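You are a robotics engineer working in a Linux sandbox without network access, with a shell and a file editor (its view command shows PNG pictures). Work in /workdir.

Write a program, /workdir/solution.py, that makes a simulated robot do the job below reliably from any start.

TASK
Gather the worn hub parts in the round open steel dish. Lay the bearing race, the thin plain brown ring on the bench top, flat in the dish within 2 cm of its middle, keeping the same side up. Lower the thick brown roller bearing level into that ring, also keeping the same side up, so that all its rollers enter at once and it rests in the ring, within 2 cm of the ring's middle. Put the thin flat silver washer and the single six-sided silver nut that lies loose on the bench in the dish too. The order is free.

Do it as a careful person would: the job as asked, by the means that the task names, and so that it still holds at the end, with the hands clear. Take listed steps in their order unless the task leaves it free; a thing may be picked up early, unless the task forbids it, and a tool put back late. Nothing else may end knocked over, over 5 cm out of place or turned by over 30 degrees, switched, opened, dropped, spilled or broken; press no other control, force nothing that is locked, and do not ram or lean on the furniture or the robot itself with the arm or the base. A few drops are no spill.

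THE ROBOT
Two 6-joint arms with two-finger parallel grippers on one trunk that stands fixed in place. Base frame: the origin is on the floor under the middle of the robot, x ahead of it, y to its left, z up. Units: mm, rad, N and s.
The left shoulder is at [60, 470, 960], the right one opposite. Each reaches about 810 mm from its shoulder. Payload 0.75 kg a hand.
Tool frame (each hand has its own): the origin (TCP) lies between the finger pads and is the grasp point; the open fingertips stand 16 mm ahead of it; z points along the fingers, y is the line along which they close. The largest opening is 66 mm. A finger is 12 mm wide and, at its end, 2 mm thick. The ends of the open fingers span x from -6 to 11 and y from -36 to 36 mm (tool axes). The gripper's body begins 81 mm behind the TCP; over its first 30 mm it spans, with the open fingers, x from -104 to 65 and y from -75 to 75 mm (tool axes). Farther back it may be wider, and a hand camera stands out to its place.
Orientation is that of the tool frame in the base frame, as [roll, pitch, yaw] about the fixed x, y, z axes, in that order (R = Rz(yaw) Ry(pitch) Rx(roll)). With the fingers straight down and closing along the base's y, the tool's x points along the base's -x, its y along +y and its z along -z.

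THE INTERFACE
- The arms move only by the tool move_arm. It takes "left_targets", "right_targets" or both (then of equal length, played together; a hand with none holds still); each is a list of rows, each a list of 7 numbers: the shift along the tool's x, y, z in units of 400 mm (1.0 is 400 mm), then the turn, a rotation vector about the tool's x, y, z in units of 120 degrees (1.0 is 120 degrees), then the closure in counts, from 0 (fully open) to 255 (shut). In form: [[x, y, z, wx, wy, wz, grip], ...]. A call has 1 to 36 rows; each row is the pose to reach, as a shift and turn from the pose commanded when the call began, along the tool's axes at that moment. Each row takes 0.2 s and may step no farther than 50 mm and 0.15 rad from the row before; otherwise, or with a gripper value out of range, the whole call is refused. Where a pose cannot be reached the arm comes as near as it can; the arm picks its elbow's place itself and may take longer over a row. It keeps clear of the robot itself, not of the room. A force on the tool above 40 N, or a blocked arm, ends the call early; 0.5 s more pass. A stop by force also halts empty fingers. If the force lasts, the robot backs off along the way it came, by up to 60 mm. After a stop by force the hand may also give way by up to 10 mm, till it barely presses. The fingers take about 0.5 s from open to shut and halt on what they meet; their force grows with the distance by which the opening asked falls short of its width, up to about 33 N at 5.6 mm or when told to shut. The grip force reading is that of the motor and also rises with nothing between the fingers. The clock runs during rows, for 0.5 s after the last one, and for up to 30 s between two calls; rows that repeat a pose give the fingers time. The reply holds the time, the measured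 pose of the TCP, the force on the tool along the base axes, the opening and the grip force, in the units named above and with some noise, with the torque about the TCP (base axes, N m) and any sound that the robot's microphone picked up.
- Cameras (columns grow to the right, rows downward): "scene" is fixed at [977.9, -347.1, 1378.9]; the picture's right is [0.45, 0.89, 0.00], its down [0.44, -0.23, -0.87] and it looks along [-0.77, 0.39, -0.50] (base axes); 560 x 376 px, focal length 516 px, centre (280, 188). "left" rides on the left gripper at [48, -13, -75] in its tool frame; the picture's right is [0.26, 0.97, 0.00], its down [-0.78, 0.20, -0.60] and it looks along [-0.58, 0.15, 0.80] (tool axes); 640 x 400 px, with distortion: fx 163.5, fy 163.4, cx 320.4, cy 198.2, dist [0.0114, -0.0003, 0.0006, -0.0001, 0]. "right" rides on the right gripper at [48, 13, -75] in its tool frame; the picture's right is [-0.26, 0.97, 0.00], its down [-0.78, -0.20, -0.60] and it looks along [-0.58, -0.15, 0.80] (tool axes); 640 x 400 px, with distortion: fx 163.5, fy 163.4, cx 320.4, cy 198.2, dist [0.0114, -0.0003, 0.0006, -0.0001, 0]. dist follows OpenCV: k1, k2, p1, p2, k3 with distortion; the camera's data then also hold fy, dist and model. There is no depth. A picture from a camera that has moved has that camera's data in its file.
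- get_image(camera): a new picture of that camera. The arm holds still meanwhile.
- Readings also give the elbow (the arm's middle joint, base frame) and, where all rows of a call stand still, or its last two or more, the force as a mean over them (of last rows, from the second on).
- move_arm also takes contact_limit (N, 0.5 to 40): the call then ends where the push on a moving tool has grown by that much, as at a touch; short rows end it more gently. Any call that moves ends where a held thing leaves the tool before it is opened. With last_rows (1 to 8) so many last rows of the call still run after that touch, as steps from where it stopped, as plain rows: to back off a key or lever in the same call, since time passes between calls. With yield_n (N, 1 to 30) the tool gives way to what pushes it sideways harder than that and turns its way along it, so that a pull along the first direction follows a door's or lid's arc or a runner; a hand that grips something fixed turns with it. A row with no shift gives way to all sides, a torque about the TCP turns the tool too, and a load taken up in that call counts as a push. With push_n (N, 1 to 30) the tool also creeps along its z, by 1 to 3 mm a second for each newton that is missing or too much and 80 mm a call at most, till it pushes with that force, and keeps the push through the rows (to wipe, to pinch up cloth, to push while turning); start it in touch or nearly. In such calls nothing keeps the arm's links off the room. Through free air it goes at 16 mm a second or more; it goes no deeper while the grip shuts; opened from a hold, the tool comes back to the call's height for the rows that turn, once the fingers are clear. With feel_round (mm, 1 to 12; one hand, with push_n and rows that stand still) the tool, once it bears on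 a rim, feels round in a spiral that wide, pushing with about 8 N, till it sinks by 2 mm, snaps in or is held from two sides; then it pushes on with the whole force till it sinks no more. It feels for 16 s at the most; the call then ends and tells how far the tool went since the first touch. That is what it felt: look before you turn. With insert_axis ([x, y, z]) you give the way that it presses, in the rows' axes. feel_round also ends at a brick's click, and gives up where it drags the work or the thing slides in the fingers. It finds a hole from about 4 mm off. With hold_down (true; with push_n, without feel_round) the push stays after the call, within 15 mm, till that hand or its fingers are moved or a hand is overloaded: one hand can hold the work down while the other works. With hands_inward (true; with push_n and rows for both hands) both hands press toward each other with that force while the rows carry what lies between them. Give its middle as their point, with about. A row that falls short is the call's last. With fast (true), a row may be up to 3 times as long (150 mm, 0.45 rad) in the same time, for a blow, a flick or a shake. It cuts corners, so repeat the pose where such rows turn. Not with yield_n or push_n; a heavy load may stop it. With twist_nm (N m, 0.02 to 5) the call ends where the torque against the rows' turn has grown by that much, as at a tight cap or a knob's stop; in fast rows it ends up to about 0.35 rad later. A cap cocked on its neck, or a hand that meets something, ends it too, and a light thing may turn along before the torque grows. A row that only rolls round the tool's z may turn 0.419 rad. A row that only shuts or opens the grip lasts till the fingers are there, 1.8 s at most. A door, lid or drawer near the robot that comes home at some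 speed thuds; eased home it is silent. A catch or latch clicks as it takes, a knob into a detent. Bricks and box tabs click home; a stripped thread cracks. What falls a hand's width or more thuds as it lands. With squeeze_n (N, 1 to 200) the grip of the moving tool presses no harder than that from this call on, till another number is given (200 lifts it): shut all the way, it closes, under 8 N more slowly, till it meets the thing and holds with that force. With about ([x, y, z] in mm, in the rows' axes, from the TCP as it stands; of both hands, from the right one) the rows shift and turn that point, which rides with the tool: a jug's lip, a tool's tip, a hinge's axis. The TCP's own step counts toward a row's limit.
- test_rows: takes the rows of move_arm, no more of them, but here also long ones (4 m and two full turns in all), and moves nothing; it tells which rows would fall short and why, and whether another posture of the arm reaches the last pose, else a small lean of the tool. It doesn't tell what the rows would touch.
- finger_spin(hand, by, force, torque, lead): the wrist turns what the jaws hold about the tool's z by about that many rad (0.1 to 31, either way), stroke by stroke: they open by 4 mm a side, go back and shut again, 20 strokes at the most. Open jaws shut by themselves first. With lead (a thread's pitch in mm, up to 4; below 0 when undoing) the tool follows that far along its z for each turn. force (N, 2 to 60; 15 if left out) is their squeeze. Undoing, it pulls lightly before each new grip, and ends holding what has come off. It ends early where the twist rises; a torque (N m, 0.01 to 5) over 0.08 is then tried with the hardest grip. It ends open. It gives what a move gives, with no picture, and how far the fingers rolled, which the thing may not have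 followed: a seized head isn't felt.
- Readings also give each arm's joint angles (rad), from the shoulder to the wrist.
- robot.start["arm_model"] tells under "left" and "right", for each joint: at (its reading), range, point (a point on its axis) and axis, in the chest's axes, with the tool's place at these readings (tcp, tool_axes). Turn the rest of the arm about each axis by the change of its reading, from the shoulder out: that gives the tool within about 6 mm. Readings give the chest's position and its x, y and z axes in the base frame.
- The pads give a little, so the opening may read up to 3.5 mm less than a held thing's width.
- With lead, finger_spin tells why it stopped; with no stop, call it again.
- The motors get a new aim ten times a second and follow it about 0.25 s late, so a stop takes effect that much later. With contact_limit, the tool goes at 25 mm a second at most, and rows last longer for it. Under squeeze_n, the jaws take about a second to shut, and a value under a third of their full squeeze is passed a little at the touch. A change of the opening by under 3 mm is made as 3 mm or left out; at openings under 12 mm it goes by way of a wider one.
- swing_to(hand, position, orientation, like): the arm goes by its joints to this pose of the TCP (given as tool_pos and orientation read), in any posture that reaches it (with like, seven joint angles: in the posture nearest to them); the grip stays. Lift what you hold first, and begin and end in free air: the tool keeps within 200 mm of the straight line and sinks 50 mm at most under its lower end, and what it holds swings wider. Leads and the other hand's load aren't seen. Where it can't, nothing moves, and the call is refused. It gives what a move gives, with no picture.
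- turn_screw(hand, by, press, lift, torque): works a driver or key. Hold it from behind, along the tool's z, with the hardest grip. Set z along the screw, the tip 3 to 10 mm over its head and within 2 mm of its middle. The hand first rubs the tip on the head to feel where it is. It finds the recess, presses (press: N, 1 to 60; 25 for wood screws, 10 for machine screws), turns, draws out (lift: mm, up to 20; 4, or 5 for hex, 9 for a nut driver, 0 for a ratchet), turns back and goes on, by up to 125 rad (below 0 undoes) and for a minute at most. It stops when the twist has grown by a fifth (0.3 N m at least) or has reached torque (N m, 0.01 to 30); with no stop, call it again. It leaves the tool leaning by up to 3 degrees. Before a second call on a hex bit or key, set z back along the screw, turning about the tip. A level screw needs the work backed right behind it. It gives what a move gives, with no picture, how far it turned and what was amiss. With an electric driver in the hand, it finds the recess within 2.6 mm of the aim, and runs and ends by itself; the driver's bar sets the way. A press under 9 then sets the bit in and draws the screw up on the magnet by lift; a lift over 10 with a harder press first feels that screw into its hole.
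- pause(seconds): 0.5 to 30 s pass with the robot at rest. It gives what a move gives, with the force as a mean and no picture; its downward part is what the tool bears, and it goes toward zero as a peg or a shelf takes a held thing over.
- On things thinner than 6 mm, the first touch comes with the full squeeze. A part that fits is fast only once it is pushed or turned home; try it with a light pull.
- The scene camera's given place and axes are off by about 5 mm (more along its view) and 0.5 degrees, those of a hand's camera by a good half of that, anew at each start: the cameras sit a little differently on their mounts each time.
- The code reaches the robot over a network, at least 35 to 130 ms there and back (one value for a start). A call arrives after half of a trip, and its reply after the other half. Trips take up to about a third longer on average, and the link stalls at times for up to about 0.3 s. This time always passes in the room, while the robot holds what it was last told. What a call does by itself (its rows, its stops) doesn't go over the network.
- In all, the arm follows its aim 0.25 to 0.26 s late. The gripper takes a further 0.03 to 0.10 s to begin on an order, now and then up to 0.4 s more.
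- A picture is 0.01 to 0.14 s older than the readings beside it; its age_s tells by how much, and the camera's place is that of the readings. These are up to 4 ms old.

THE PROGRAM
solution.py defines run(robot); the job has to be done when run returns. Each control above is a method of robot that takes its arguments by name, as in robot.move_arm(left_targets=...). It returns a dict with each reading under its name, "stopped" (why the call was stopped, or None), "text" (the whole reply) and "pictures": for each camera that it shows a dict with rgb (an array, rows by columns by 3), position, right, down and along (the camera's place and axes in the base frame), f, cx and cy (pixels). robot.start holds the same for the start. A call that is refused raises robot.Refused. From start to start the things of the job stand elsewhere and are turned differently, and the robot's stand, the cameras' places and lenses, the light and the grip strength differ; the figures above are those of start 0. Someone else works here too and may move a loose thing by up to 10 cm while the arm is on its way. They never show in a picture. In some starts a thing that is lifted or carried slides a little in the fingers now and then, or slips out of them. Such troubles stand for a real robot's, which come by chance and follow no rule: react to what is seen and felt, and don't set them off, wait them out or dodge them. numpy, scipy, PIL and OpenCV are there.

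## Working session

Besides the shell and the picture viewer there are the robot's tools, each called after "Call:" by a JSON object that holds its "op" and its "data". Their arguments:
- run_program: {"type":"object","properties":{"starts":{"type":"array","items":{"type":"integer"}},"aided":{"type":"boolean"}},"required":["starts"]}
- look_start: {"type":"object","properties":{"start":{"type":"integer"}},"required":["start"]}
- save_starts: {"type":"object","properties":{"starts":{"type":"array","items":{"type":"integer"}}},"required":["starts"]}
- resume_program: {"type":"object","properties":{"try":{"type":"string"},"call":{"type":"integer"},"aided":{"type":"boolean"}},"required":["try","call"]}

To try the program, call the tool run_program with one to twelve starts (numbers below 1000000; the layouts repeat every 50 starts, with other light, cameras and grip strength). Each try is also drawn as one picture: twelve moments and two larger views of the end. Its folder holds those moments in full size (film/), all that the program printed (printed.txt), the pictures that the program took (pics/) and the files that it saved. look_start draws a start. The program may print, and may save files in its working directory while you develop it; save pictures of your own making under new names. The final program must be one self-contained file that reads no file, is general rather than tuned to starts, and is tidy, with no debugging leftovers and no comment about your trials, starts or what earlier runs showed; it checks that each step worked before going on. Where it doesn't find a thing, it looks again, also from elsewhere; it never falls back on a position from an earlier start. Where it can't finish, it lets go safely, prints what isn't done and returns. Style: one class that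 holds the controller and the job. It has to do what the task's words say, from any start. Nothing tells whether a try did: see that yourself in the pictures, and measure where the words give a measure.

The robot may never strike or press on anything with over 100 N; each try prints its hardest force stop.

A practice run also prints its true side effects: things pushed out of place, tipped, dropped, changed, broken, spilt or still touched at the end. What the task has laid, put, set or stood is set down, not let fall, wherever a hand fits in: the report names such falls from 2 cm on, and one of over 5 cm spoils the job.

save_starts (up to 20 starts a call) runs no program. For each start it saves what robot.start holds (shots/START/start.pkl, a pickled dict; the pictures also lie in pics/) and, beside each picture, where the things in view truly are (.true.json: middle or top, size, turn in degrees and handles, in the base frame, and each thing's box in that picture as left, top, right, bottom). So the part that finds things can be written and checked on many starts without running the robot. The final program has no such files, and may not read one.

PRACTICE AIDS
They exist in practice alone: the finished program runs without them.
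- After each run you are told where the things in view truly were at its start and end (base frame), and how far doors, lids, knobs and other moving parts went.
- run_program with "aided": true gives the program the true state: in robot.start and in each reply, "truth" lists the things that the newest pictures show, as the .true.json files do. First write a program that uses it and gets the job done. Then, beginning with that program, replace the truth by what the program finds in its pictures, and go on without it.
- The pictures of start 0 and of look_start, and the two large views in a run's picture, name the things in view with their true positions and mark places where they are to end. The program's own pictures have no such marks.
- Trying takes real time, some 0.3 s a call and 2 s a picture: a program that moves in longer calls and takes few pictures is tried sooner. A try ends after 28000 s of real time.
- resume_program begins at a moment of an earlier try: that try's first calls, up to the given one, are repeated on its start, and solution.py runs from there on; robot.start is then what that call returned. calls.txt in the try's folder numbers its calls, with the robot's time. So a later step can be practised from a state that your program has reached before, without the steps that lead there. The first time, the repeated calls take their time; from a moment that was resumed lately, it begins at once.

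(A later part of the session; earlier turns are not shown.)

```bash
cd /workdir; tail -n +16 runs/008_start0/out.txt | cut -c1-125
```

```text
[array([ 47.2,  13. , -74.5]), array([ 50.5, -12.8, -73.1])]
   16 t26 r to [ 317.8 -180.7 1017.3] err [-0.1 -0.1  0.2] [-0.1  0.3 -0.2] el 1.85 F [ -8 -10  -4] w 66.0 0.0 [[10, 20], [2,
   17 look r sup 1341 shift [-0.5  2.7 -1.6] twist [ 0.8 -0.1 -4.1] cpu 0.8
   18 t29 r to [ 328.9 -168.2  964.9] err [1.  1.6 0.7] [-0.1 -0.   0.2] el 1.91 F [2 2 8] w 66.0 0.0 [[13, 20], [-2, 13]]
   19 t30 r nu [ 328.9 -168.2  964.9] err [-2.  -0.7 -3.2] [-0.5  0.7 -0.1] el 1.92 F [3 5 4] w 66.0 0.0 [[13, 20], [-1, 13]]
   20 t31 r nu [ 328.9 -168.2  964.9] err [-0.3 -2.  -1.9] [-0.8  0.7 -0.1] el 1.91 F [-9 -8 -5] w 66.0 0.0 [[13, 20], [-1, 1
   21 t32 r nu [ 328.9 -168.2  964.9] err [ 0.4  0.4 -0.1] [-0.6  0.1 -0.1] el 1.91 F [-7 -9 -3] w 66.0 0.0 [[13, 20], [-1, 1
   22 look r sup 1190 shift [-0.7  2.3 -1. ] twist [ 0.7 -0.1 -4.2] cpu 1.1
   23 t34 r to [ 316.8 -181.8 1022. ] err [-1.9 -1.2 -1.3] [-0.4  0.2  0. ] el 1.85 F [ 0 -1 -9] w 66.0 0.0 [[13, 19], [-1, 1
   24 t36 r to [ 359.9 -112.1 1020.8] err [-0.6  0.6  0.2] [-0.1 -0.4  0. ] el 1.36 F [-12 -15  -7] w 66.0 0.0 [[12, 19], [-1
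   25 look r sup 1388 shift [-0.5  2.9 -1.8] twist [ 0.9 -0.1 -3.9] cpu 1.2
   26 t39 r to [ 365.5 -105.4  966.4] err [-0.9  1.8 -0.6] [-0.  -0.   0.1] el 1.46 F [4 4 7] w 66.0 0.1 [[13, 19], [-2, 17]]
   27 t40 r nu [ 365.5 -105.4  966.4] err [ 0.4 -0.  -0.3] [-0.1  0.2  0. ] el 1.46 F [-12 -12  -6] w 66.0 0.0 [[13, 19], [-2
   28 look r sup 1154 shift [-0.5  2.6 -1.4] twist [ 0.8 -0.1 -4. ] cpu 1.1
   29 t43 r to [ 359.4 -112.7 1025.7] err [ 1.1  1.  -3.3] [-0.4  0.2  0.2] el 1.34 F [ -2  -2 -10] w 66.0 0.1 [[13, 23], [-2
   30 t46 r to [ 330. -400. 1100.] err [-0.6 -0.4  2.4] [-0.1 -0.4  0.2] el 1.77 F [11  4  7] w 66.0 0.1 [[13, 22], [-3, 15]]
   31 t50 l to [ 363.9   42.6 1015.2] err [-0.5  0.7 -4.7] [ 0.1  0.1 -0.3] el 1.35 F [-10  16  -4] w 66.0 0.1 [[11, 21], [-1
   32 t51 l nu [ 363.9   42.6 1015.2] err [-0.1 -0.7 -1.5] [ 0.1 -0.2 -0.4] el 1.34 F [-11  15  -7] w 66.0 0.1 [[11, 21], [-1
   33 look l sup 1618 shift [ 2.1  3.8 -4. ] twist [-0.   1.8 -1.3] cpu 1.4
   34 t54 l to [375.5  26.3 963.9] err [-1.7 -1.  -0.8] [ 0.1  0.1 -0.2] el 1.36 F [ 2 -2  6] w 66.0 0.0 [[12, 21], [-1, 19]]
   35 t55 l nu [375.5  26.3 963.9] err [ 2.5  2.3 -0. ] [0.2 0.2 0.5] el 1.36 F [-12  15  -6] w 66.0 0.1 [[12, 21], [-1, 19]]
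   36 t56 l nu [375.5  26.3 963.9] err [ 0.4 -1.1  0.8] [-0.1 -0.  -0.2] el 1.36 F [-11  17  -3] w 66.0 0.1 [[12, 21], [-1, 1
   37 t57 l nu [375.5  26.3 963.9] err [-1.7  0.3 -2.5] [0.4 0.3 0. ] el 1.36 F [0 2 2] w 66.0 0.0 [[12, 21], [2, 19]]
   38 t58 l nu [375.5  26.3 963.9] err [1.3 1.9 0.8] [0.6 0.3 0.2] el 1.35 F [-12  15  -5] w 66.0 0.0 [[12, 21], [2, 16]]
   39 look l sup 1399 shift [ 2.   4.5 -3.7] twist [-0.   1.8 -1.3] cpu 1.2
   40 t61 l to [ 362.9   44.1 1019.8] err [ 0.4 -1.5 -5.4] [ 0.4  0.5 -0.1] el 1.33 F [ -1   1 -10] w 66.0 0.1 [[12, 26], [2,
   41 t64 l to [ 330.  400. 1100.] err [1.6 0.5 0.7] [ 0.1 -0.5  0.1] el 1.78 F [ -1  -1 -10] w 66.0 0.1 [[12, 26], [2, 14]]
   42 t68 r to [ 489.   -43.7 1046.6] err [-0.7 -0.2 -3.5] [-0.1  0.3 -0.1] el 1.08 F [-16 -16  -7] w 66.0 0.1 [[13, 22], [-3
   43 t69 r nu [ 489.   -43.7 1046.6] err [0.5 1.7 0.8] [ 0.1  0.  -0. ] el 1.06 F [-18 -17 -10] w 66.0 0.0 [[13, 22], [-3, 1
   44 t70 r nu [ 489.   -43.7 1046.6] err [0.6 1.7 0.6] [ 0.1 -0.   0. ] el 1.06 F [5 5 6] w 66.0 0.1 [[13, 22], [-3, 16]]
   45 t71 r nu [ 489.   -43.7 1046.6] err [-0.2  0.2 -0.3] [-0.4  0.2  0.1] el 1.06 F [1 1 2] w 66.0 0.1 [[13, 22], [-3, 16]]
   46 look r sup 1358 shift [-1.   3.2 -0.6] twist [ 0.6 -0.1 -4.3] cpu 1.4
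   47 t75 r to [ 511.5  -21.3 1001.7] err [ 0.4 -2.2 -3.3] [-0.4  0.2  0. ] el 0.99 F [-12 -11  -1] w 66.0 0.1 [[13, 22], [-3
   48 t76 r nu [ 511.5  -21.3 1001.7] err [ 0.7 -1.  -1.9] [-0.1 -0.  -0. ] el 0.99 F [-17 -17  -5] w 66.0 0.0 [[13, 22], [-3
   49 t76 r nu [ 511.5  -21.3 1001.7] err [1.2 0.2 2.3] [ 0.2 -0.3 -0.1] el 0.98 F [-19 -18  -8] w 66.0 0.1 [[13, 22], [-3, 2
   50 t78 r nu [ 511.5  -21.3 1001.7] err [-2.2 -1.6 -8. ] [-0.9  0.8  0. ] el 1.00 F [-10 -11  -3] w 66.0 0.0 [[13, 22], [2,
   51 t79 r nu [ 511.5  -21.3 1001.7] err [-0.2  0.5 -0.1] [-0.   0.4 -0. ] el 0.98 F [-12 -11  -3] w 66.0 0.1 [[13, 22], [2,
   52 look r sup 1096 shift [-1.3  3.  -0.4] twist [ 0.6 -0.2 -4.3] cpu 1.3
   53 t81 r to [ 486.9  -45.8 1050.7] err [ 2.  -0.3 -4.9] [-0.3  0.4 -0.1] el 1.07 F [17 18  5] w 66.0 0.0 [[13, 26], [0, 20
   54 t85 r to [ 330. -400. 1100.] err [0.1 0.2 2. ] [-0.1 -0.8 -0.1] el 1.77 F [12  4  5] w 66.0 0.1 [[13, 23], [0, 20]]
   55 t88 l to [ 306.4  140.5 1011.6] err [-1.2  0.7 -0.1] [-0.  -0.1  0.2] el 1.92 F [-7 12 -4] w 66.0 0.0 [[10, 26], [2, 16
   56 t89 l nu [ 306.4  140.5 1011.6] err [ 1.1  0.2 -0.9] [-0.1 -0.5 -0.3] el 1.92 F [-4  2  3] w 66.0 0.1 [[10, 26], [2, 16
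   57 t90 l nu [ 306.4  140.5 1011.6] err [-0.6 -1.1 -0.6] [-0.4 -0.1  0.1] el 1.92 F [-8 11 -6] w 66.0 0.0 [[10, 26], [2, 16
   58 t91 l nu [ 306.4  140.5 1011.6] err [0.2 0.3 0.7] [0.  0.2 0.2] el 1.91 F [-9 11 -6] w 66.0 0.1 [[10, 26], [2, 15]]
   59 look l sup 1234 shift [ 2.3  3.5 -3.9] twist [-0.1  1.7 -1.3] cpu 1.2
   60 t94 l to [321.1 121.  962.3] err [0.8 0.6 1.7] [ 0.  -0.2  0.1] el 1.94 F [ 2 -2  6] w 66.0 0.1 [[9, 26], [1, 15]]
   61 t95 l nu [321.1 121.  962.3] err [-0.1  0.5 -1. ] [-0.3 -0.2 -0.5] el 1.95 F [ 1 -4  7] w 66.0 0.1 [[9, 26], [2, 15]]
   62 look l sup 876 shift [ 2.5  3.8 -4.1] twist [-0.1  1.7 -1.3] cpu 1.0
   63 t98 l to [ 305.1  142.3 1016.1] err [-0.9  2.1  1.3] [-0.  0.  0.] el 1.92 F [  1   1 -11] w 66.0 0.1 [[9, 22], [2, 17]
```

```bash
cd /workdir && ls && wc -l core.py devlog.py exp4.py && cat core.py
```

```text
core.py
devlog.py
exp1.py
exp2.py
exp3.py
exp4.py
pics
runs
shots
solution.py
start0
tools
view
  482 core.py
   43 devlog.py
   27 exp4.py
  552 total
"""Gather the bearing race, the roller bearing, the washer and the nut in the steel dish."""
from types import SimpleNamespace

import cv2
import numpy as np
from scipy.ndimage import map_coordinates
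from scipy.optimize import minimize
from scipy.spatial.transform import Rotation

HANDS = ("right", "left")
SIDE = {"right": -1, "left": 1}
UP = np.array([0.0, 0.0, 1.0])
BENCH = 900.0
MAP_CORNER, MAP_SHAPE = np.array([200.0, -600.0]), (520, 1200)

# Arm: the joints that move, and by how much each trails its aim (rad) when it turns up or down.
JOINTS = [0, 1, 3, 4, 5, 6]
LAGS = np.array([[-2.5, 8.0, -1.0, -3.0, -3.0, -3.0], [2.5, 24.0, 13.0, 3.5, 5.0, 2.0]]) / 1000
LAGS_PER_MM_OF_REACH = np.array([[0, 0, 0, 0, 0, 0], [0, 4.2e-5, 0, 0, 0, 0]])
OPEN = 66.0

# Outline of a finger as (x, distance out from its pad, z) in the tool frame.
TIP_BACK, TIP_FRONT = np.array([8.0, 0.0, 15.5]), np.array([-1.5, 0.0, 15.5])
FINGER_EDGES = (((15.5, 17.4, -20.0), (8.7, 4.4, 12.0), 14),
                ((5.6, 0.0, 15.5), (0.4, 0.0, 15.5), 8),
                ((-3.1, 0.4, 11.0), (-17.6, 4.4, -30.0), 14))
FINGER_HULL = np.array([[8, 0, 15.5], [-1.5, 0, 15.5], [8, 3, 15.5], [-1.5, 3, 15.5],
                        [20, 25, -41], [25, 26, -58], [25, 26, -66], [24, 5, -60],
                        [-22, 7, -63], [-22, 25, -63]], float)


def turn(vector):
    return Rotation.from_rotvec(vector).as_matrix()


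def turn_of(matrix):
    return Rotation.from_matrix(matrix).as_rotvec()


def cross_matrices(vectors):
    return np.cross(np.eye(3), vectors[:, None, :])


def leaning(heading, lean):
    """Tool axes with the fingers leaning from straight down toward a heading, closing level."""
    ahead = np.array([np.cos(heading), np.sin(heading), 0.0])
    z = ahead * np.sin(lean) - UP * np.cos(lean)
    y = np.cross(UP, ahead)
    return np.column_stack([np.cross(y, z), y, z])


def on_finger(points, side, width):
    return (np.asarray(points, float) + [0, width / 2, 0]) * [1, side, 1]


def plane_grid(corner, shape, step, z):
    x, y = np.meshgrid(*(c + step * np.arange(n) for c, n in zip(corner, shape)), indexing="ij")
    return np.dstack([x, y, np.full_like(x, z)]).astype(np.float32)


def pixels(view, local):
    """Pixel of each point given in the camera's own axes."""
    depth = np.maximum(local[..., 2], 1e-3)
    x, y = np.clip(local[..., 0] / depth, -9, 9), np.clip(local[..., 1] / depth, -9, 9)
    k1, k2, p1, p2, k3 = view.dist
    r2 = np.minimum(x * x + y * y, 8)
    gain = 1 + r2 * (k1 + r2 * (k2 + r2 * k3))
    u = x * gain + 2 * p1 * x * y + p2 * (r2 + 2 * x * x)
    v = y * gain + p1 * (r2 + 2 * y * y) + 2 * p2 * x * y
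    return np.stack([u * view.fx + view.cx, v * view.fy + view.cy], -1)


def project(view, points):
    return pixels(view, (points - view.p.astype(points.dtype)) @ view.R.astype(points.dtype))


def fineness(uv):
    """Picture pixels per grid step along the coarser direction."""
    a, b = np.gradient(uv, axis=0), np.gradient(uv, axis=1)
    area = np.abs(a[..., 0] * b[..., 1] - a[..., 1] * b[..., 0])
    return area / (np.sqrt((a * a + b * b).sum(2)) + 1e-6)


def masked_blur(image, weight, sigma):
    return (cv2.GaussianBlur(image * weight, (0, 0), sigma)
            / (cv2.GaussianBlur(weight, (0, 0), sigma) + 1e-4))


def flatten(view):
    """Store the view's picture of the bench grain as seen from above, 1 mm a pixel."""
    uv = project(view, plane_grid(MAP_CORNER, MAP_SHAPE, 1.0, BENCH))
    fine = fineness(uv)
    valid = (cv2.remap(view.mask, uv, None, cv2.INTER_NEAREST) > 0) & (fine > 0.2)
    weight = valid.astype(np.float32)
    grey = np.log(view.rgb.mean(2, dtype=np.float32) + 12)
    if valid.any() and np.median(fine[valid]) > 1:
        grey = cv2.GaussianBlur(grey, (0, 0), 0.8)
    top = cv2.remap(grey, uv, None, cv2.INTER_CUBIC)
    grain = (masked_blur(top, weight, 0.9) - masked_blur(top, weight, 4)) * weight
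    view.grain = grain / np.sqrt(cv2.GaussianBlur(grain ** 2, (0, 0), 4) + 0.015 ** 2)
    view.valid = valid.astype(np.uint8)
    view.detail = (np.minimum(fine, 1) * weight)[::8, ::8]
    view.flat_pose = view.p.copy(), view.R.copy()


def peak_offset(around):
    """Sub-pixel offset of the summit in a 3 x 3 block, or None where it is no clear summit."""
    n = around.astype(float)
    mixed = (n[2, 2] + n[0, 0] - n[0, 2] - n[2, 0]) / 4
    bend = -np.array([[n[2, 1] + n[0, 1] - 2 * n[1, 1], mixed],
                      [mixed, n[1, 2] + n[1, 0] - 2 * n[1, 1]]])
    if np.linalg.det(bend) < 1e-7:
        return None
    offset = np.linalg.solve(bend, [(n[2, 1] - n[0, 1]) / 2, (n[1, 2] - n[1, 0]) / 2])
    return offset if np.abs(offset).max() <= 1 else None


def link_views(view, other, coarse):
    """Sight lines of two views that meet at the same spots of the bench, or None."""
    half, reach, step, least, slack = (16, 36, 16, 0.3, 3.0) if coarse else (11, 4, 11, 0.45, 1.2)
    box = np.ones((2 * half + 1, 2 * half + 1), np.uint8)
    usable = cv2.erode(view.valid, box, borderValue=0)
    usable &= other.valid if coarse else cv2.erode(other.valid, box, borderValue=0)
    padded, span, pairs = np.pad(other.grain, reach), half + 2 * reach + 1, []
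    for i, j in np.argwhere(usable[::step, ::step]) * step:
        patch = view.grain[i - half:i + half + 1, j - half:j + half + 1]
        score = cv2.matchTemplate(padded[i - half:i + span, j - half:j + span], patch,
                                  cv2.TM_CCOEFF_NORMED)
        _, best, _, (c, r) = cv2.minMaxLoc(score)
        if best > least and 0 < min(r, c) and max(r, c) < 2 * reach:
            offset = peak_offset(score[r - 1:r + 2, c - 1:c + 2])
            if offset is not None:
                pairs.append([i, j, i + r - reach + offset[0], j + c - reach + offset[1]])
    if len(pairs) < 10:
        return None
    pairs = np.array(pairs)
    _, agree = cv2.findHomography(pairs[:, :2], pairs[:, 2:], cv2.RANSAC, slack, maxIters=3000)
    if agree is None or agree.sum() < 10:
        return None
    ends = []
    for v, cells in zip((view, other), np.hsplit(pairs[agree[:, 0] > 0], 2)):
        spots = np.column_stack([MAP_CORNER + cells, np.full(len(cells), BENCH)])
        rays = (spots - v.flat_pose[0]) @ v.flat_pose[1]
        ends.append((v, rays / np.linalg.norm(rays, axis=1, keepdims=True)))
    return sorted(ends, key=lambda end: (end[0].p[2] - BENCH) / end[0].fx)


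def link_terms(link):
    """Misses of a link's sight lines, their weights and their slopes by both views' poses."""
    (a, rays_a), (b, rays_b) = link
    down = rays_a @ a.R.T
    length = (BENCH - a.p[2]) / down[:, 2]
    toward = a.p + down * length[:, None] - b.p
    distance = np.linalg.norm(toward, axis=1)
    toward /= distance[:, None]
    seen = rays_b @ b.R.T
    along_bench = np.eye(3) - down[:, :, None] / down[:, 2, None, None] * UP
    across = (np.eye(3) - toward[:, :, None] * toward[:, None, :]) / distance[:, None, None]
    swing = -length[:, None, None] * along_bench @ cross_matrices(down)
    slopes = ((a, across @ np.concatenate([along_bench, swing], 2)),
              (b, np.concatenate([-across, cross_matrices(seen)], 2)))
    miss = toward - seen
    noise = np.maximum(0.35 / b.fx, 0.25 / distance) ** 2
    excess = (miss ** 2).sum(1) / noise
    return miss, 1 / noise / (1 + excess / max(1.0, 3 * np.median(excess))), slopes


def adjust(views, links, rounds=6):
    """Shift and turn the views so that all links agree, as near to their readings as may be."""
    slot = {id(v): slice(6 * k, 6 * k + 6) for k, v in enumerate(views)}
    same_camera = np.array([[a.camera == b.camera for b in views] for a in views])
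    shared = np.concatenate([v.shared_doubt for v in views])
    own = np.concatenate([v.own_doubt for v in views])
    trust = np.linalg.inv(np.kron(same_camera, np.eye(6)) * np.outer(shared, shared)
                          + np.diag(own ** 2))
    for _ in range(rounds):
        off = np.concatenate([np.r_[v.p - v.guess[0], turn_of(v.R @ v.guess[1].T)] for v in views])
        normal, pull = trust.copy(), trust @ off
        for link in links:
            miss, weight, slopes = link_terms(link)
            slopes = [(slot[id(v)], slope) for v, slope in slopes if id(v) in slot]
            for row, slope in slopes:
                weighted = (slope * weight[:, None, None]).reshape(-1, 6).T
                pull[row] += weighted @ miss.ravel()
                for column, other in slopes:
                    normal[row, column] += weighted @ other.reshape(-1, 6)
        for v, step in zip(views, -np.linalg.solve(normal, pull).reshape(-1, 6)):
            v.p, v.R = v.p + step[:3], turn(step[3:]) @ v.R


def fit_mount(views, place, axes):
    """Where the camera sits in the tool frame, from the open fingers' outline in its pictures."""
    grey = np.mean([np.sqrt(v.rgb.mean(2)) for v in views], 0)
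    grey = cv2.GaussianBlur(grey, (0, 0), 0.7)
    points, onward, sides = [], [], []
    for side in (-1, 1):
        for first, last, count in FINGER_EDGES:
            edge = on_finger(np.linspace(first, last, count), side, views[0].width)
            points.append(edge)
            onward.append(edge + 0.01 * (edge[-1] - edge[0]))
            sides += [side] * count
    points, onward = np.vstack(points), np.vstack(onward)

    def contrast(shifts, gap):
        at = place + np.atleast_2d(shifts)[:, None]
        uv = pixels(views[0], (points - at) @ axes)
        along = pixels(views[0], (onward - at) @ axes) - uv
        out = along[..., ::-1] * [-1, 1] * np.array(sides)[:, None]
        out *= gap / np.linalg.norm(out, axis=-1, keepdims=True)
        outside, inside = (map_coordinates(grey, (uv + o).T[::-1], order=1) for o in (out, -out))
        return np.clip(outside - inside, -1, 4).mean(0)

    steps = np.arange(-10, 10.1, 1.0)
    shifts = np.stack(np.meshgrid(steps, steps, steps), -1).reshape(-1, 3)
    shift = shifts[contrast(shifts, 2.0).argmax()]
    simplex = shift + np.vstack([np.zeros(3), 0.7 * np.eye(3)])
    return place + minimize(lambda s: -contrast(s, 0.8)[0], shift, method="Nelder-Mead",
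                            options={"initial_simplex": simplex, "xatol": 0.03}).x


def forward(arm, angles):
    """Tool place, tool axes and Jacobian at these joint angles."""
    R, t, axes, pivots = np.eye(3), np.zeros(3), [], []
    for axis, pivot, step in zip(arm.axes, arm.pivots, turn(arm.axes * (angles - arm.zero)[:, None])):
        axes.append(R @ axis)
        pivots.append(R @ pivot + t)
        t, R = t + R @ (pivot - step @ pivot), R @ step
    p = R @ arm.tcp + t
    return p, R @ arm.tool_axes, np.vstack([np.cross(axes, p - np.array(pivots)).T, np.array(axes).T])


def inverse(arm, p, R, angles):
    """Joint angles near the given ones that bring the tool to this pose, or nearest to it."""
    scale = np.array([1, 1, 1, 200, 200, 200.0])
    for _ in range(40):
        now, axes, jacobian = forward(arm, angles)
        jacobian = jacobian * scale[:, None]
        miss = np.r_[p - now, turn_of(R @ axes.T)] * scale
        step = np.linalg.solve(jacobian.T @ jacobian + 25 * np.eye(6), jacobian.T @ miss)
        angles = np.clip(angles + step / max(1, np.abs(step).max() / 0.2), *arm.limits)
        if np.abs(step).max() < 2e-5:
            break
    return angles


def lags_at(arm, p):
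    return arm.lags + LAGS_PER_MM_OF_REACH * np.linalg.norm((p - arm.shoulder)[:2])


class Gatherer:
    """The controller and the job."""

    def __init__(self, robot):
        self.robot = robot
        self.reply = robot.start
        self.keys = []
        self.arms = {hand: self.describe_arm(hand) for hand in HANDS}

    # ---- moving ----

    def describe_arm(self, hand):
        start = self.robot.start
        model, chest = start["arm_model"][hand], np.array(start["chest position"])
        axes, pivots = np.array(model["axis"])[JOINTS], np.array(model["point"])[JOINTS] + chest
        limits = np.array(model["range"])[JOINTS].T.copy()
        limits[0, 2] = 0.4
        arm = SimpleNamespace(
            zero=np.array(model["at"])[JOINTS], limits=limits, pivots=pivots,
            axes=axes / np.linalg.norm(axes, axis=1, keepdims=True),
            tcp=np.array(model["tcp"]) + chest, tool_axes=turn(turn_of(np.array(model["tool_axes"]).T)),
            shoulder=pivots[1], hand_length=np.linalg.norm(model["tcp"] + chest - pivots[4]),
            lags=LAGS.copy(), closure=0,
            shift=np.zeros(3), twist=np.eye(3), calibrated=False)
        p, R = self.reading(hand)
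        arm.aim = arm.zero - lags_at(arm, p).mean(0)
        picture = start["pictures"][hand]
        camera_axes = np.column_stack([picture[k] for k in ("right", "down", "along")])
        arm.mount = R.T @ (picture["position"] - p), turn(turn_of(R.T @ camera_axes))
        return arm

    def reading(self, hand):
        return (np.array(self.reply[hand + "_tool_pos"], float),
                Rotation.from_euler("xyz", self.reply[hand + "_orientation"]).as_matrix())

    def pose(self, hand):
        """The tool's true pose: its reading, set right by what its camera last saw."""
        arm, (p, R) = self.arms[hand], self.reading(hand)
        return p + arm.shift, R @ arm.twist

    def angles(self, hand):
        coarse = np.array(self.reply[hand + "_joint angles"])[JOINTS]
        return inverse(self.arms[hand], *self.reading(hand), coarse)

    def width(self, hand):
        return self.reply[hand + "_gripper_width"]

    def play(self, hand, aims, **options):
        """Run through these joint aims; False if the robot stopped on the way."""
        arm = self.arms[hand]
        for first in range(0, len(aims), 36):
            chunk, rows = aims[first:first + 36], []
            p0, R0, _ = forward(arm, arm.aim)
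            for aim in chunk:
                p, R, _ = forward(arm, aim)
                row = [*(R0.T @ (p - p0) / 400), *(turn_of(R0.T @ R) / np.radians(120))]
                rows.append([float(value) for value in row] + [arm.closure])
            self.reply = self.robot.move_arm(**{hand + "_targets": rows}, **options)
            arm.aim = chunk[-1]
            if self.reply["stopped"]:
                arm.aim = self.angles(hand) - lags_at(arm, self.reading(hand)[0]).mean(0)
                return False
        return True

    def drive(self, hand, path, free=True, **options):
        """Move through these joint angles, aiming each joint past its friction."""
        arm, start = self.arms[hand], self.angles(hand)
        lag = goal = start - arm.aim
        anchor, way, aims = start, np.zeros(6), []
        for angles in path:
            lags = lags_at(arm, forward(arm, angles)[0])
            moving = np.abs(angles - anchor) > 0.001
            way = np.where(moving, np.sign(angles - anchor), way)
            anchor = np.where(moving, angles, anchor)
            goal = np.where(way > 0, np.minimum(start - arm.aim, lags[0]),
                            np.where(way < 0, np.maximum(start - arm.aim, lags[1]), goal))
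            if len(path) > 2:
                goal = np.where(way > 0, lags[0], np.where(way < 0, lags[1], goal))
            lag = lag + np.clip(goal - lag, -0.025, 0.025)
            aims.append(angles - lag)
        while np.abs(goal - lag).max() > 1e-6:
            lag = lag + np.clip(goal - lag, -0.025, 0.025)
            aims.append(angles - lag)
        done = self.play(hand, aims + aims[-1:], **options)
        if done and free:
            now = self.angles(hand)
            for side, moved in enumerate((way > 0, way < 0)):
                moved &= np.abs(now - start) > 0.004
                arm.lags[side] += 0.4 * moved * (now - arm.aim - lags[side])
        return done

    def follow(self, hand, poses, step=20.0, **options):
        """Move through true poses on straight lines."""
        arm, (p0, R0), path = self.arms[hand], self.pose(hand), [self.angles(hand)]
        for p1, R1 in poses:
            swing = turn_of(R0.T @ R1)
            count = int(max(np.linalg.norm(p1 - p0) / step, np.linalg.norm(swing) / 0.09)) + 1
            for share in np.arange(1, count + 1) / count:
                R = R0 @ turn(swing * share) @ arm.twist.T
                path.append(inverse(arm, p0 + (p1 - p0) * share - arm.shift, R, path[-1]))
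            p0, R0 = p1, R1
        return self.drive(hand, path[1:], **options)

    def nudge(self, hand, p, R, **options):
        """Correct a small miss, sparing the stiff shoulder at the cost of a slight turn."""
        (now, axes), angles = self.pose(hand), self.angles(hand)
        scale = np.array([1, 1, 1, 90, 90, 90.0])
        jacobian = forward(self.arms[hand], angles)[2] * scale[:, None]
        miss = np.r_[p - now, turn_of(R @ axes.T)] * scale
        for damping in ([25, 1e9, 25, 25, 25, 25], [25, 4000, 25, 25, 25, 25]):
            step = np.linalg.solve(jacobian.T @ jacobian + np.diag(damping), jacobian.T @ miss)
            if np.linalg.norm(jacobian @ step - miss) < 1.8:
                break
        return self.drive(hand, [angles + step], **options)

    def settle(self, hand, p, R, across=1.0, upright=2.0, tries=5):
        """Move to a true pose in free air and correct until the readings agree."""
        for attempt in range(tries + 1):
            now, axes = self.pose(hand)
            miss, askew = now - p, np.linalg.norm(turn_of(R.T @ axes))
            if np.linalg.norm(miss[:2]) < across and abs(miss[2]) < upright and askew < 0.025:
                return True
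            if attempt == tries:
                return False
            if np.linalg.norm(miss) > 9 or askew > 0.05:
                self.follow(hand, [(p, R)], step=12.0)
            else:
                self.nudge(hand, p, R)

    def set_fingers(self, hand, width, **options):
        arm = self.arms[hand]
        arm.closure = int(round(255 * (1 - np.clip(width / OPEN, 0, 1))))
        self.play(hand, [arm.aim] * 3, **options)

    # ---- seeing ----

    def snap(self, camera):
        """Take a picture and give it as a view at the pose that the readings suggest."""
        picture = self.robot.get_image(camera=camera)["pictures"][camera]
        R = turn(turn_of(np.column_stack([picture[k] for k in ("right", "down", "along")])))
        view = SimpleNamespace(
            camera=camera, rgb=picture["rgb"], p=np.array(picture["position"], float), R=R,
            fx=picture["f"], fy=picture.get("fy", picture["f"]),
            cx=picture["cx"] - 0.5, cy=picture["cy"] - 0.5,
            dist=[float(k) for k in picture.get("dist", [0] * 5)],
            mask=np.full(picture["rgb"].shape[:2], 255, np.uint8),
            shared_doubt=np.repeat([6.0, 0.01], 3), own_doubt=np.repeat([0.1, 1e-4], 3))
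        if camera in HANDS:
            arm = self.arms[camera]
            place, axes = arm.mount
            view.width = self.width(camera)
            view.tool = self.reading(camera)[0], R @ axes.T
            tool_axes = view.tool[1] @ arm.twist
            view.p, view.R = view.tool[0] + arm.shift + tool_axes @ place, tool_axes @ axes
            view.shared_doubt = np.repeat([0.0, 0.0] if arm.calibrated else [6.0, 0.07], 3)
            view.own_doubt = np.repeat([1.5, 0.012], 3)
            self.mask_fingers(view, 4 if arm.calibrated else 12)
        view.guess = view.p.copy(), view.R.copy()
        return view

    def mask_fingers(self, view, margin):
        place, axes = self.arms[view.camera].mount
        view.mask[:] = 255
        for side in (-1, 1):
            outline = pixels(view, (on_finger(FINGER_HULL, side, view.width) - place) @ axes)
            cv2.fillConvexPoly(view.mask, cv2.convexHull(outline.round().astype(np.int32)), 0)
        view.mask[int(view.cy + view.fy * 0.7):] = 0
        view.mask = cv2.erode(view.mask, np.ones((2 * margin + 1, 2 * margin + 1), np.uint8))

    def register(self, view):
        """Fix the view's true pose by the bench grain that earlier views show too."""
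        links = []
        for coarse in (True, False, False):
            flatten(view)
            overlap = [(np.minimum(view.detail, key.detail) ** 2).sum() for key in self.keys]
            nearest = [self.keys[k] for k in np.argsort(overlap)[::-1][:3 if coarse else 4]]
            links = [link for link in (link_views(view, key, coarse) for key in nearest) if link]
            if links:
                adjust([view], links)
        view.support = sum(len(link[0][1]) for link in links)
        if not links:
            view.p, view.R = view.guess
        return links

    def learn_pose(self, view):
        arm = self.arms[view.camera]
        place, axes = arm.mount
        tool_axes = view.R @ axes.T
        arm.shift = view.p - tool_axes @ place - view.tool[0]
        arm.twist = view.tool[1].T @ tool_axes

    def look(self, hand):
        view = self.snap(hand)
        self.register(view)
        self.learn_pose(view)
        if view.support > 80:
            self.keys.append(view)
        return view

    def survey(self):
        """Picture the bench from above with both hands; gives the views."""
        views = [self.snap("scene")]
        for hand in HANDS:
            side = SIDE[hand]
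            for x, z, lean in ((330, 1110, 3), (420, 1105, 12), (480, 1085, 26)):
                R = leaning(np.radians(-15 * side), np.radians(lean))
                self.follow(hand, [(np.array([x, 190.0 * side, z]), R)], step=28.0)
                views.append(self.snap(hand))
            self.park(hand)
        links, self.keys = [], views[:1]
        flatten(views[0])
        for hand in HANDS:
            arm, own = self.arms[hand], [v for v in views if v.camera == hand]
            place, axes = arm.mount
            arm.mount = fit_mount(own, place, axes), axes
            for view in own:
                view.p = view.p + view.R @ axes.T @ (arm.mount[0] - place)
                view.guess = view.p.copy(), view.R.copy()
                self.mask_fingers(view, 4)
                links += self.register(view)
                self.keys.append(view)
        adjust(views, links)
        for view in views:
            flatten(view)
            if view.camera in HANDS:
                self.learn_pose(view)
                self.arms[view.camera].calibrated = True
        return views

    def park(self, hand):
        p, R = self.pose(hand)
        home = np.array([330.0, 400.0 * SIDE[hand], 1100.0])
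        self.follow(hand, [(home, leaning(np.radians(-15 * SIDE[hand]), 0.1))], step=28.0)
```

```bash
cd /workdir && cat devlog.py exp4.py && ls runs runs/008_start0 tools view | head -150
```

```text
import pickle, time
np.set_printoptions(precision=1, suppress=True, linewidth=200)
VIEWS = []
def slim(v):
    return {k: x for k, x in vars(v).items() if k not in ('grain', 'valid', 'detail')}
def truth(robot_reply, name):
    for t in robot_reply.get('truth', []):
        if t['name'] == name: return np.array(t['centre'])
class Spy:
    def __init__(s, robot): s.r = robot; s.start = robot.start; s.Refused = robot.Refused; s.truth = {t['name']: t for t in robot.start.get('truth', [])}; s.n = 0
    def __getattr__(s, name):
        def call(**kw):
            r = getattr(s.r, name)(**kw); s.n += 1
            for t in r.get('truth', []): s.truth[t['name']] = t
            if r['stopped']: print('   STOP', s.n, name, r['stopped'])
            for k in r:
                if 'sound' in k or 'heard' in k: print('   SOUND', s.n, k, r[k])
            return r
        return call
_snap = Gatherer.snap
def snap(self, camera):
    v = _snap(self, camera); v.call = self.robot.n; v.truth = {k: dict(t) for k, t in self.robot.truth.items()}; VIEWS.append(v); return v
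Gatherer.snap = snap
def _report(self, hand, what, p1, R1):
    p, R = self.pose(hand); arm = self.arms[hand]
    print('  %3d t%.0f' % (self.robot.n, self.reply['time_s']), hand[0], what, p1, 'err', p - p1, np.degrees(turn_of(R @ R1.T)), 'el %.2f' % self.angles(hand)[2], 'F', np.round(self.reply[hand + '_wrist_force']).astype(int), 'w', self.width(hand), self.reply[hand + '_grip_force'], np.round(1000 * arm.lags[:, 1:3].T).astype(int).tolist())
_follow = Gatherer.follow
def follow(self, hand, poses, *a, **kw):
    r = _follow(self, hand, poses, *a, **kw); _report(self, hand, 'to', *poses[-1]); return r
Gatherer.follow = follow
_nudge = Gatherer.nudge
def nudge(self, hand, p, R, *a, **kw):
    r = _nudge(self, hand, p, R, *a, **kw); _report(self, hand, 'nu', p, R); return r
Gatherer.nudge = nudge
_look = Gatherer.look
def look(self, hand, *a, **kw):
    t = time.process_time(); v = _look(self, hand, *a, **kw); arm = self.arms[hand]
    print('  %3d look' % self.robot.n, hand[0], 'sup', v.support, 'shift', arm.shift, 'twist', np.degrees(turn_of(arm.twist)), 'cpu %.1f' % (time.process_time() - t)); return v
Gatherer.look = look
def dump():
    pickle.dump([slim(v) for v in VIEWS], open('views.pkl', 'wb'))
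def run(robot):
    import builtins; out = open('out.txt', 'w'); _p = builtins.print; builtins.print = lambda *a, **k: _p(*a, file=out, flush=True)
    g = Gatherer(Spy(robot)); rng = np.random.default_rng(int(abs(robot.start['left_tool_pos'][1]) * 10))
    try:
        for v in g.survey():
            v.tag = 'survey'; print(v.camera, getattr(v, 'support', 0), v.p - v.guess[0], np.degrees(turn_of(v.R @ v.guess[1].T)))
        print([g.arms[h].mount[0] for h in HANDS])
        last = None
        for name in ['used outer wheel bearing', 'large hex nut', 'flat washer', 'parts dish', 'worn bearing race']:
            c = np.array(g.robot.truth[name]['centre'])
            hand = min(HANDS, key=lambda h: np.linalg.norm(c - g.arms[h].shoulder))
            if last and last != hand: g.park(last)
            last = hand
            d = (c - g.arms[hand].shoulder)[:2]; r = np.linalg.norm(d)
            lean = np.radians(max(rng.uniform(0, 40), (r - 500) / 4.6)); R = leaning(np.arctan2(d[1], d[0]), lean)
            for k, back in enumerate((100, 45)):
                c = np.array(g.robot.truth[name]['centre'])
                p = np.array([c[0], c[1], 965. if 'dish' in name else 922.]) - R[:, 2] * back
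                if k == 0:
                    now, R0 = g.pose(hand); top = max(p[2], 1010)
                    g.follow(hand, [(np.r_[now[:2] - 0.3 * R0[:2, 2] * 100, max(now[2], 1010)], R0), (np.r_[p[:2], top], R)], step=25.)
                g.settle(hand, p, R)
                v = g.look(hand); v.tag = name
            g.follow(hand, [(p - R[:, 2] * 60, R)])
        v = g.snap('scene'); v.p, v.R = g.keys[0].p, g.keys[0].R; v.tag = 'end'
    finally:
        dump()
runs:
003_start0
004_start3
004_start4
005_start3
006_start3
007_start4
008_start0
008_start1
008_start2
008_start5
008_start6
008_start8

runs/008_start0:
calls.txt
film
film.png
out.txt
pics
printed.txt
solution.py
views.pkl

tools:
base.py
fingerfit.pkl
kin.py
mont.py
t1.py
t2.py
t3.py
t4.py
tab.py
tab2.py
vis.py

view:
m.png
scenes0.png
scenes1.png
scenes2.png
tips_left.png
tips_right.png
zoom.png
```

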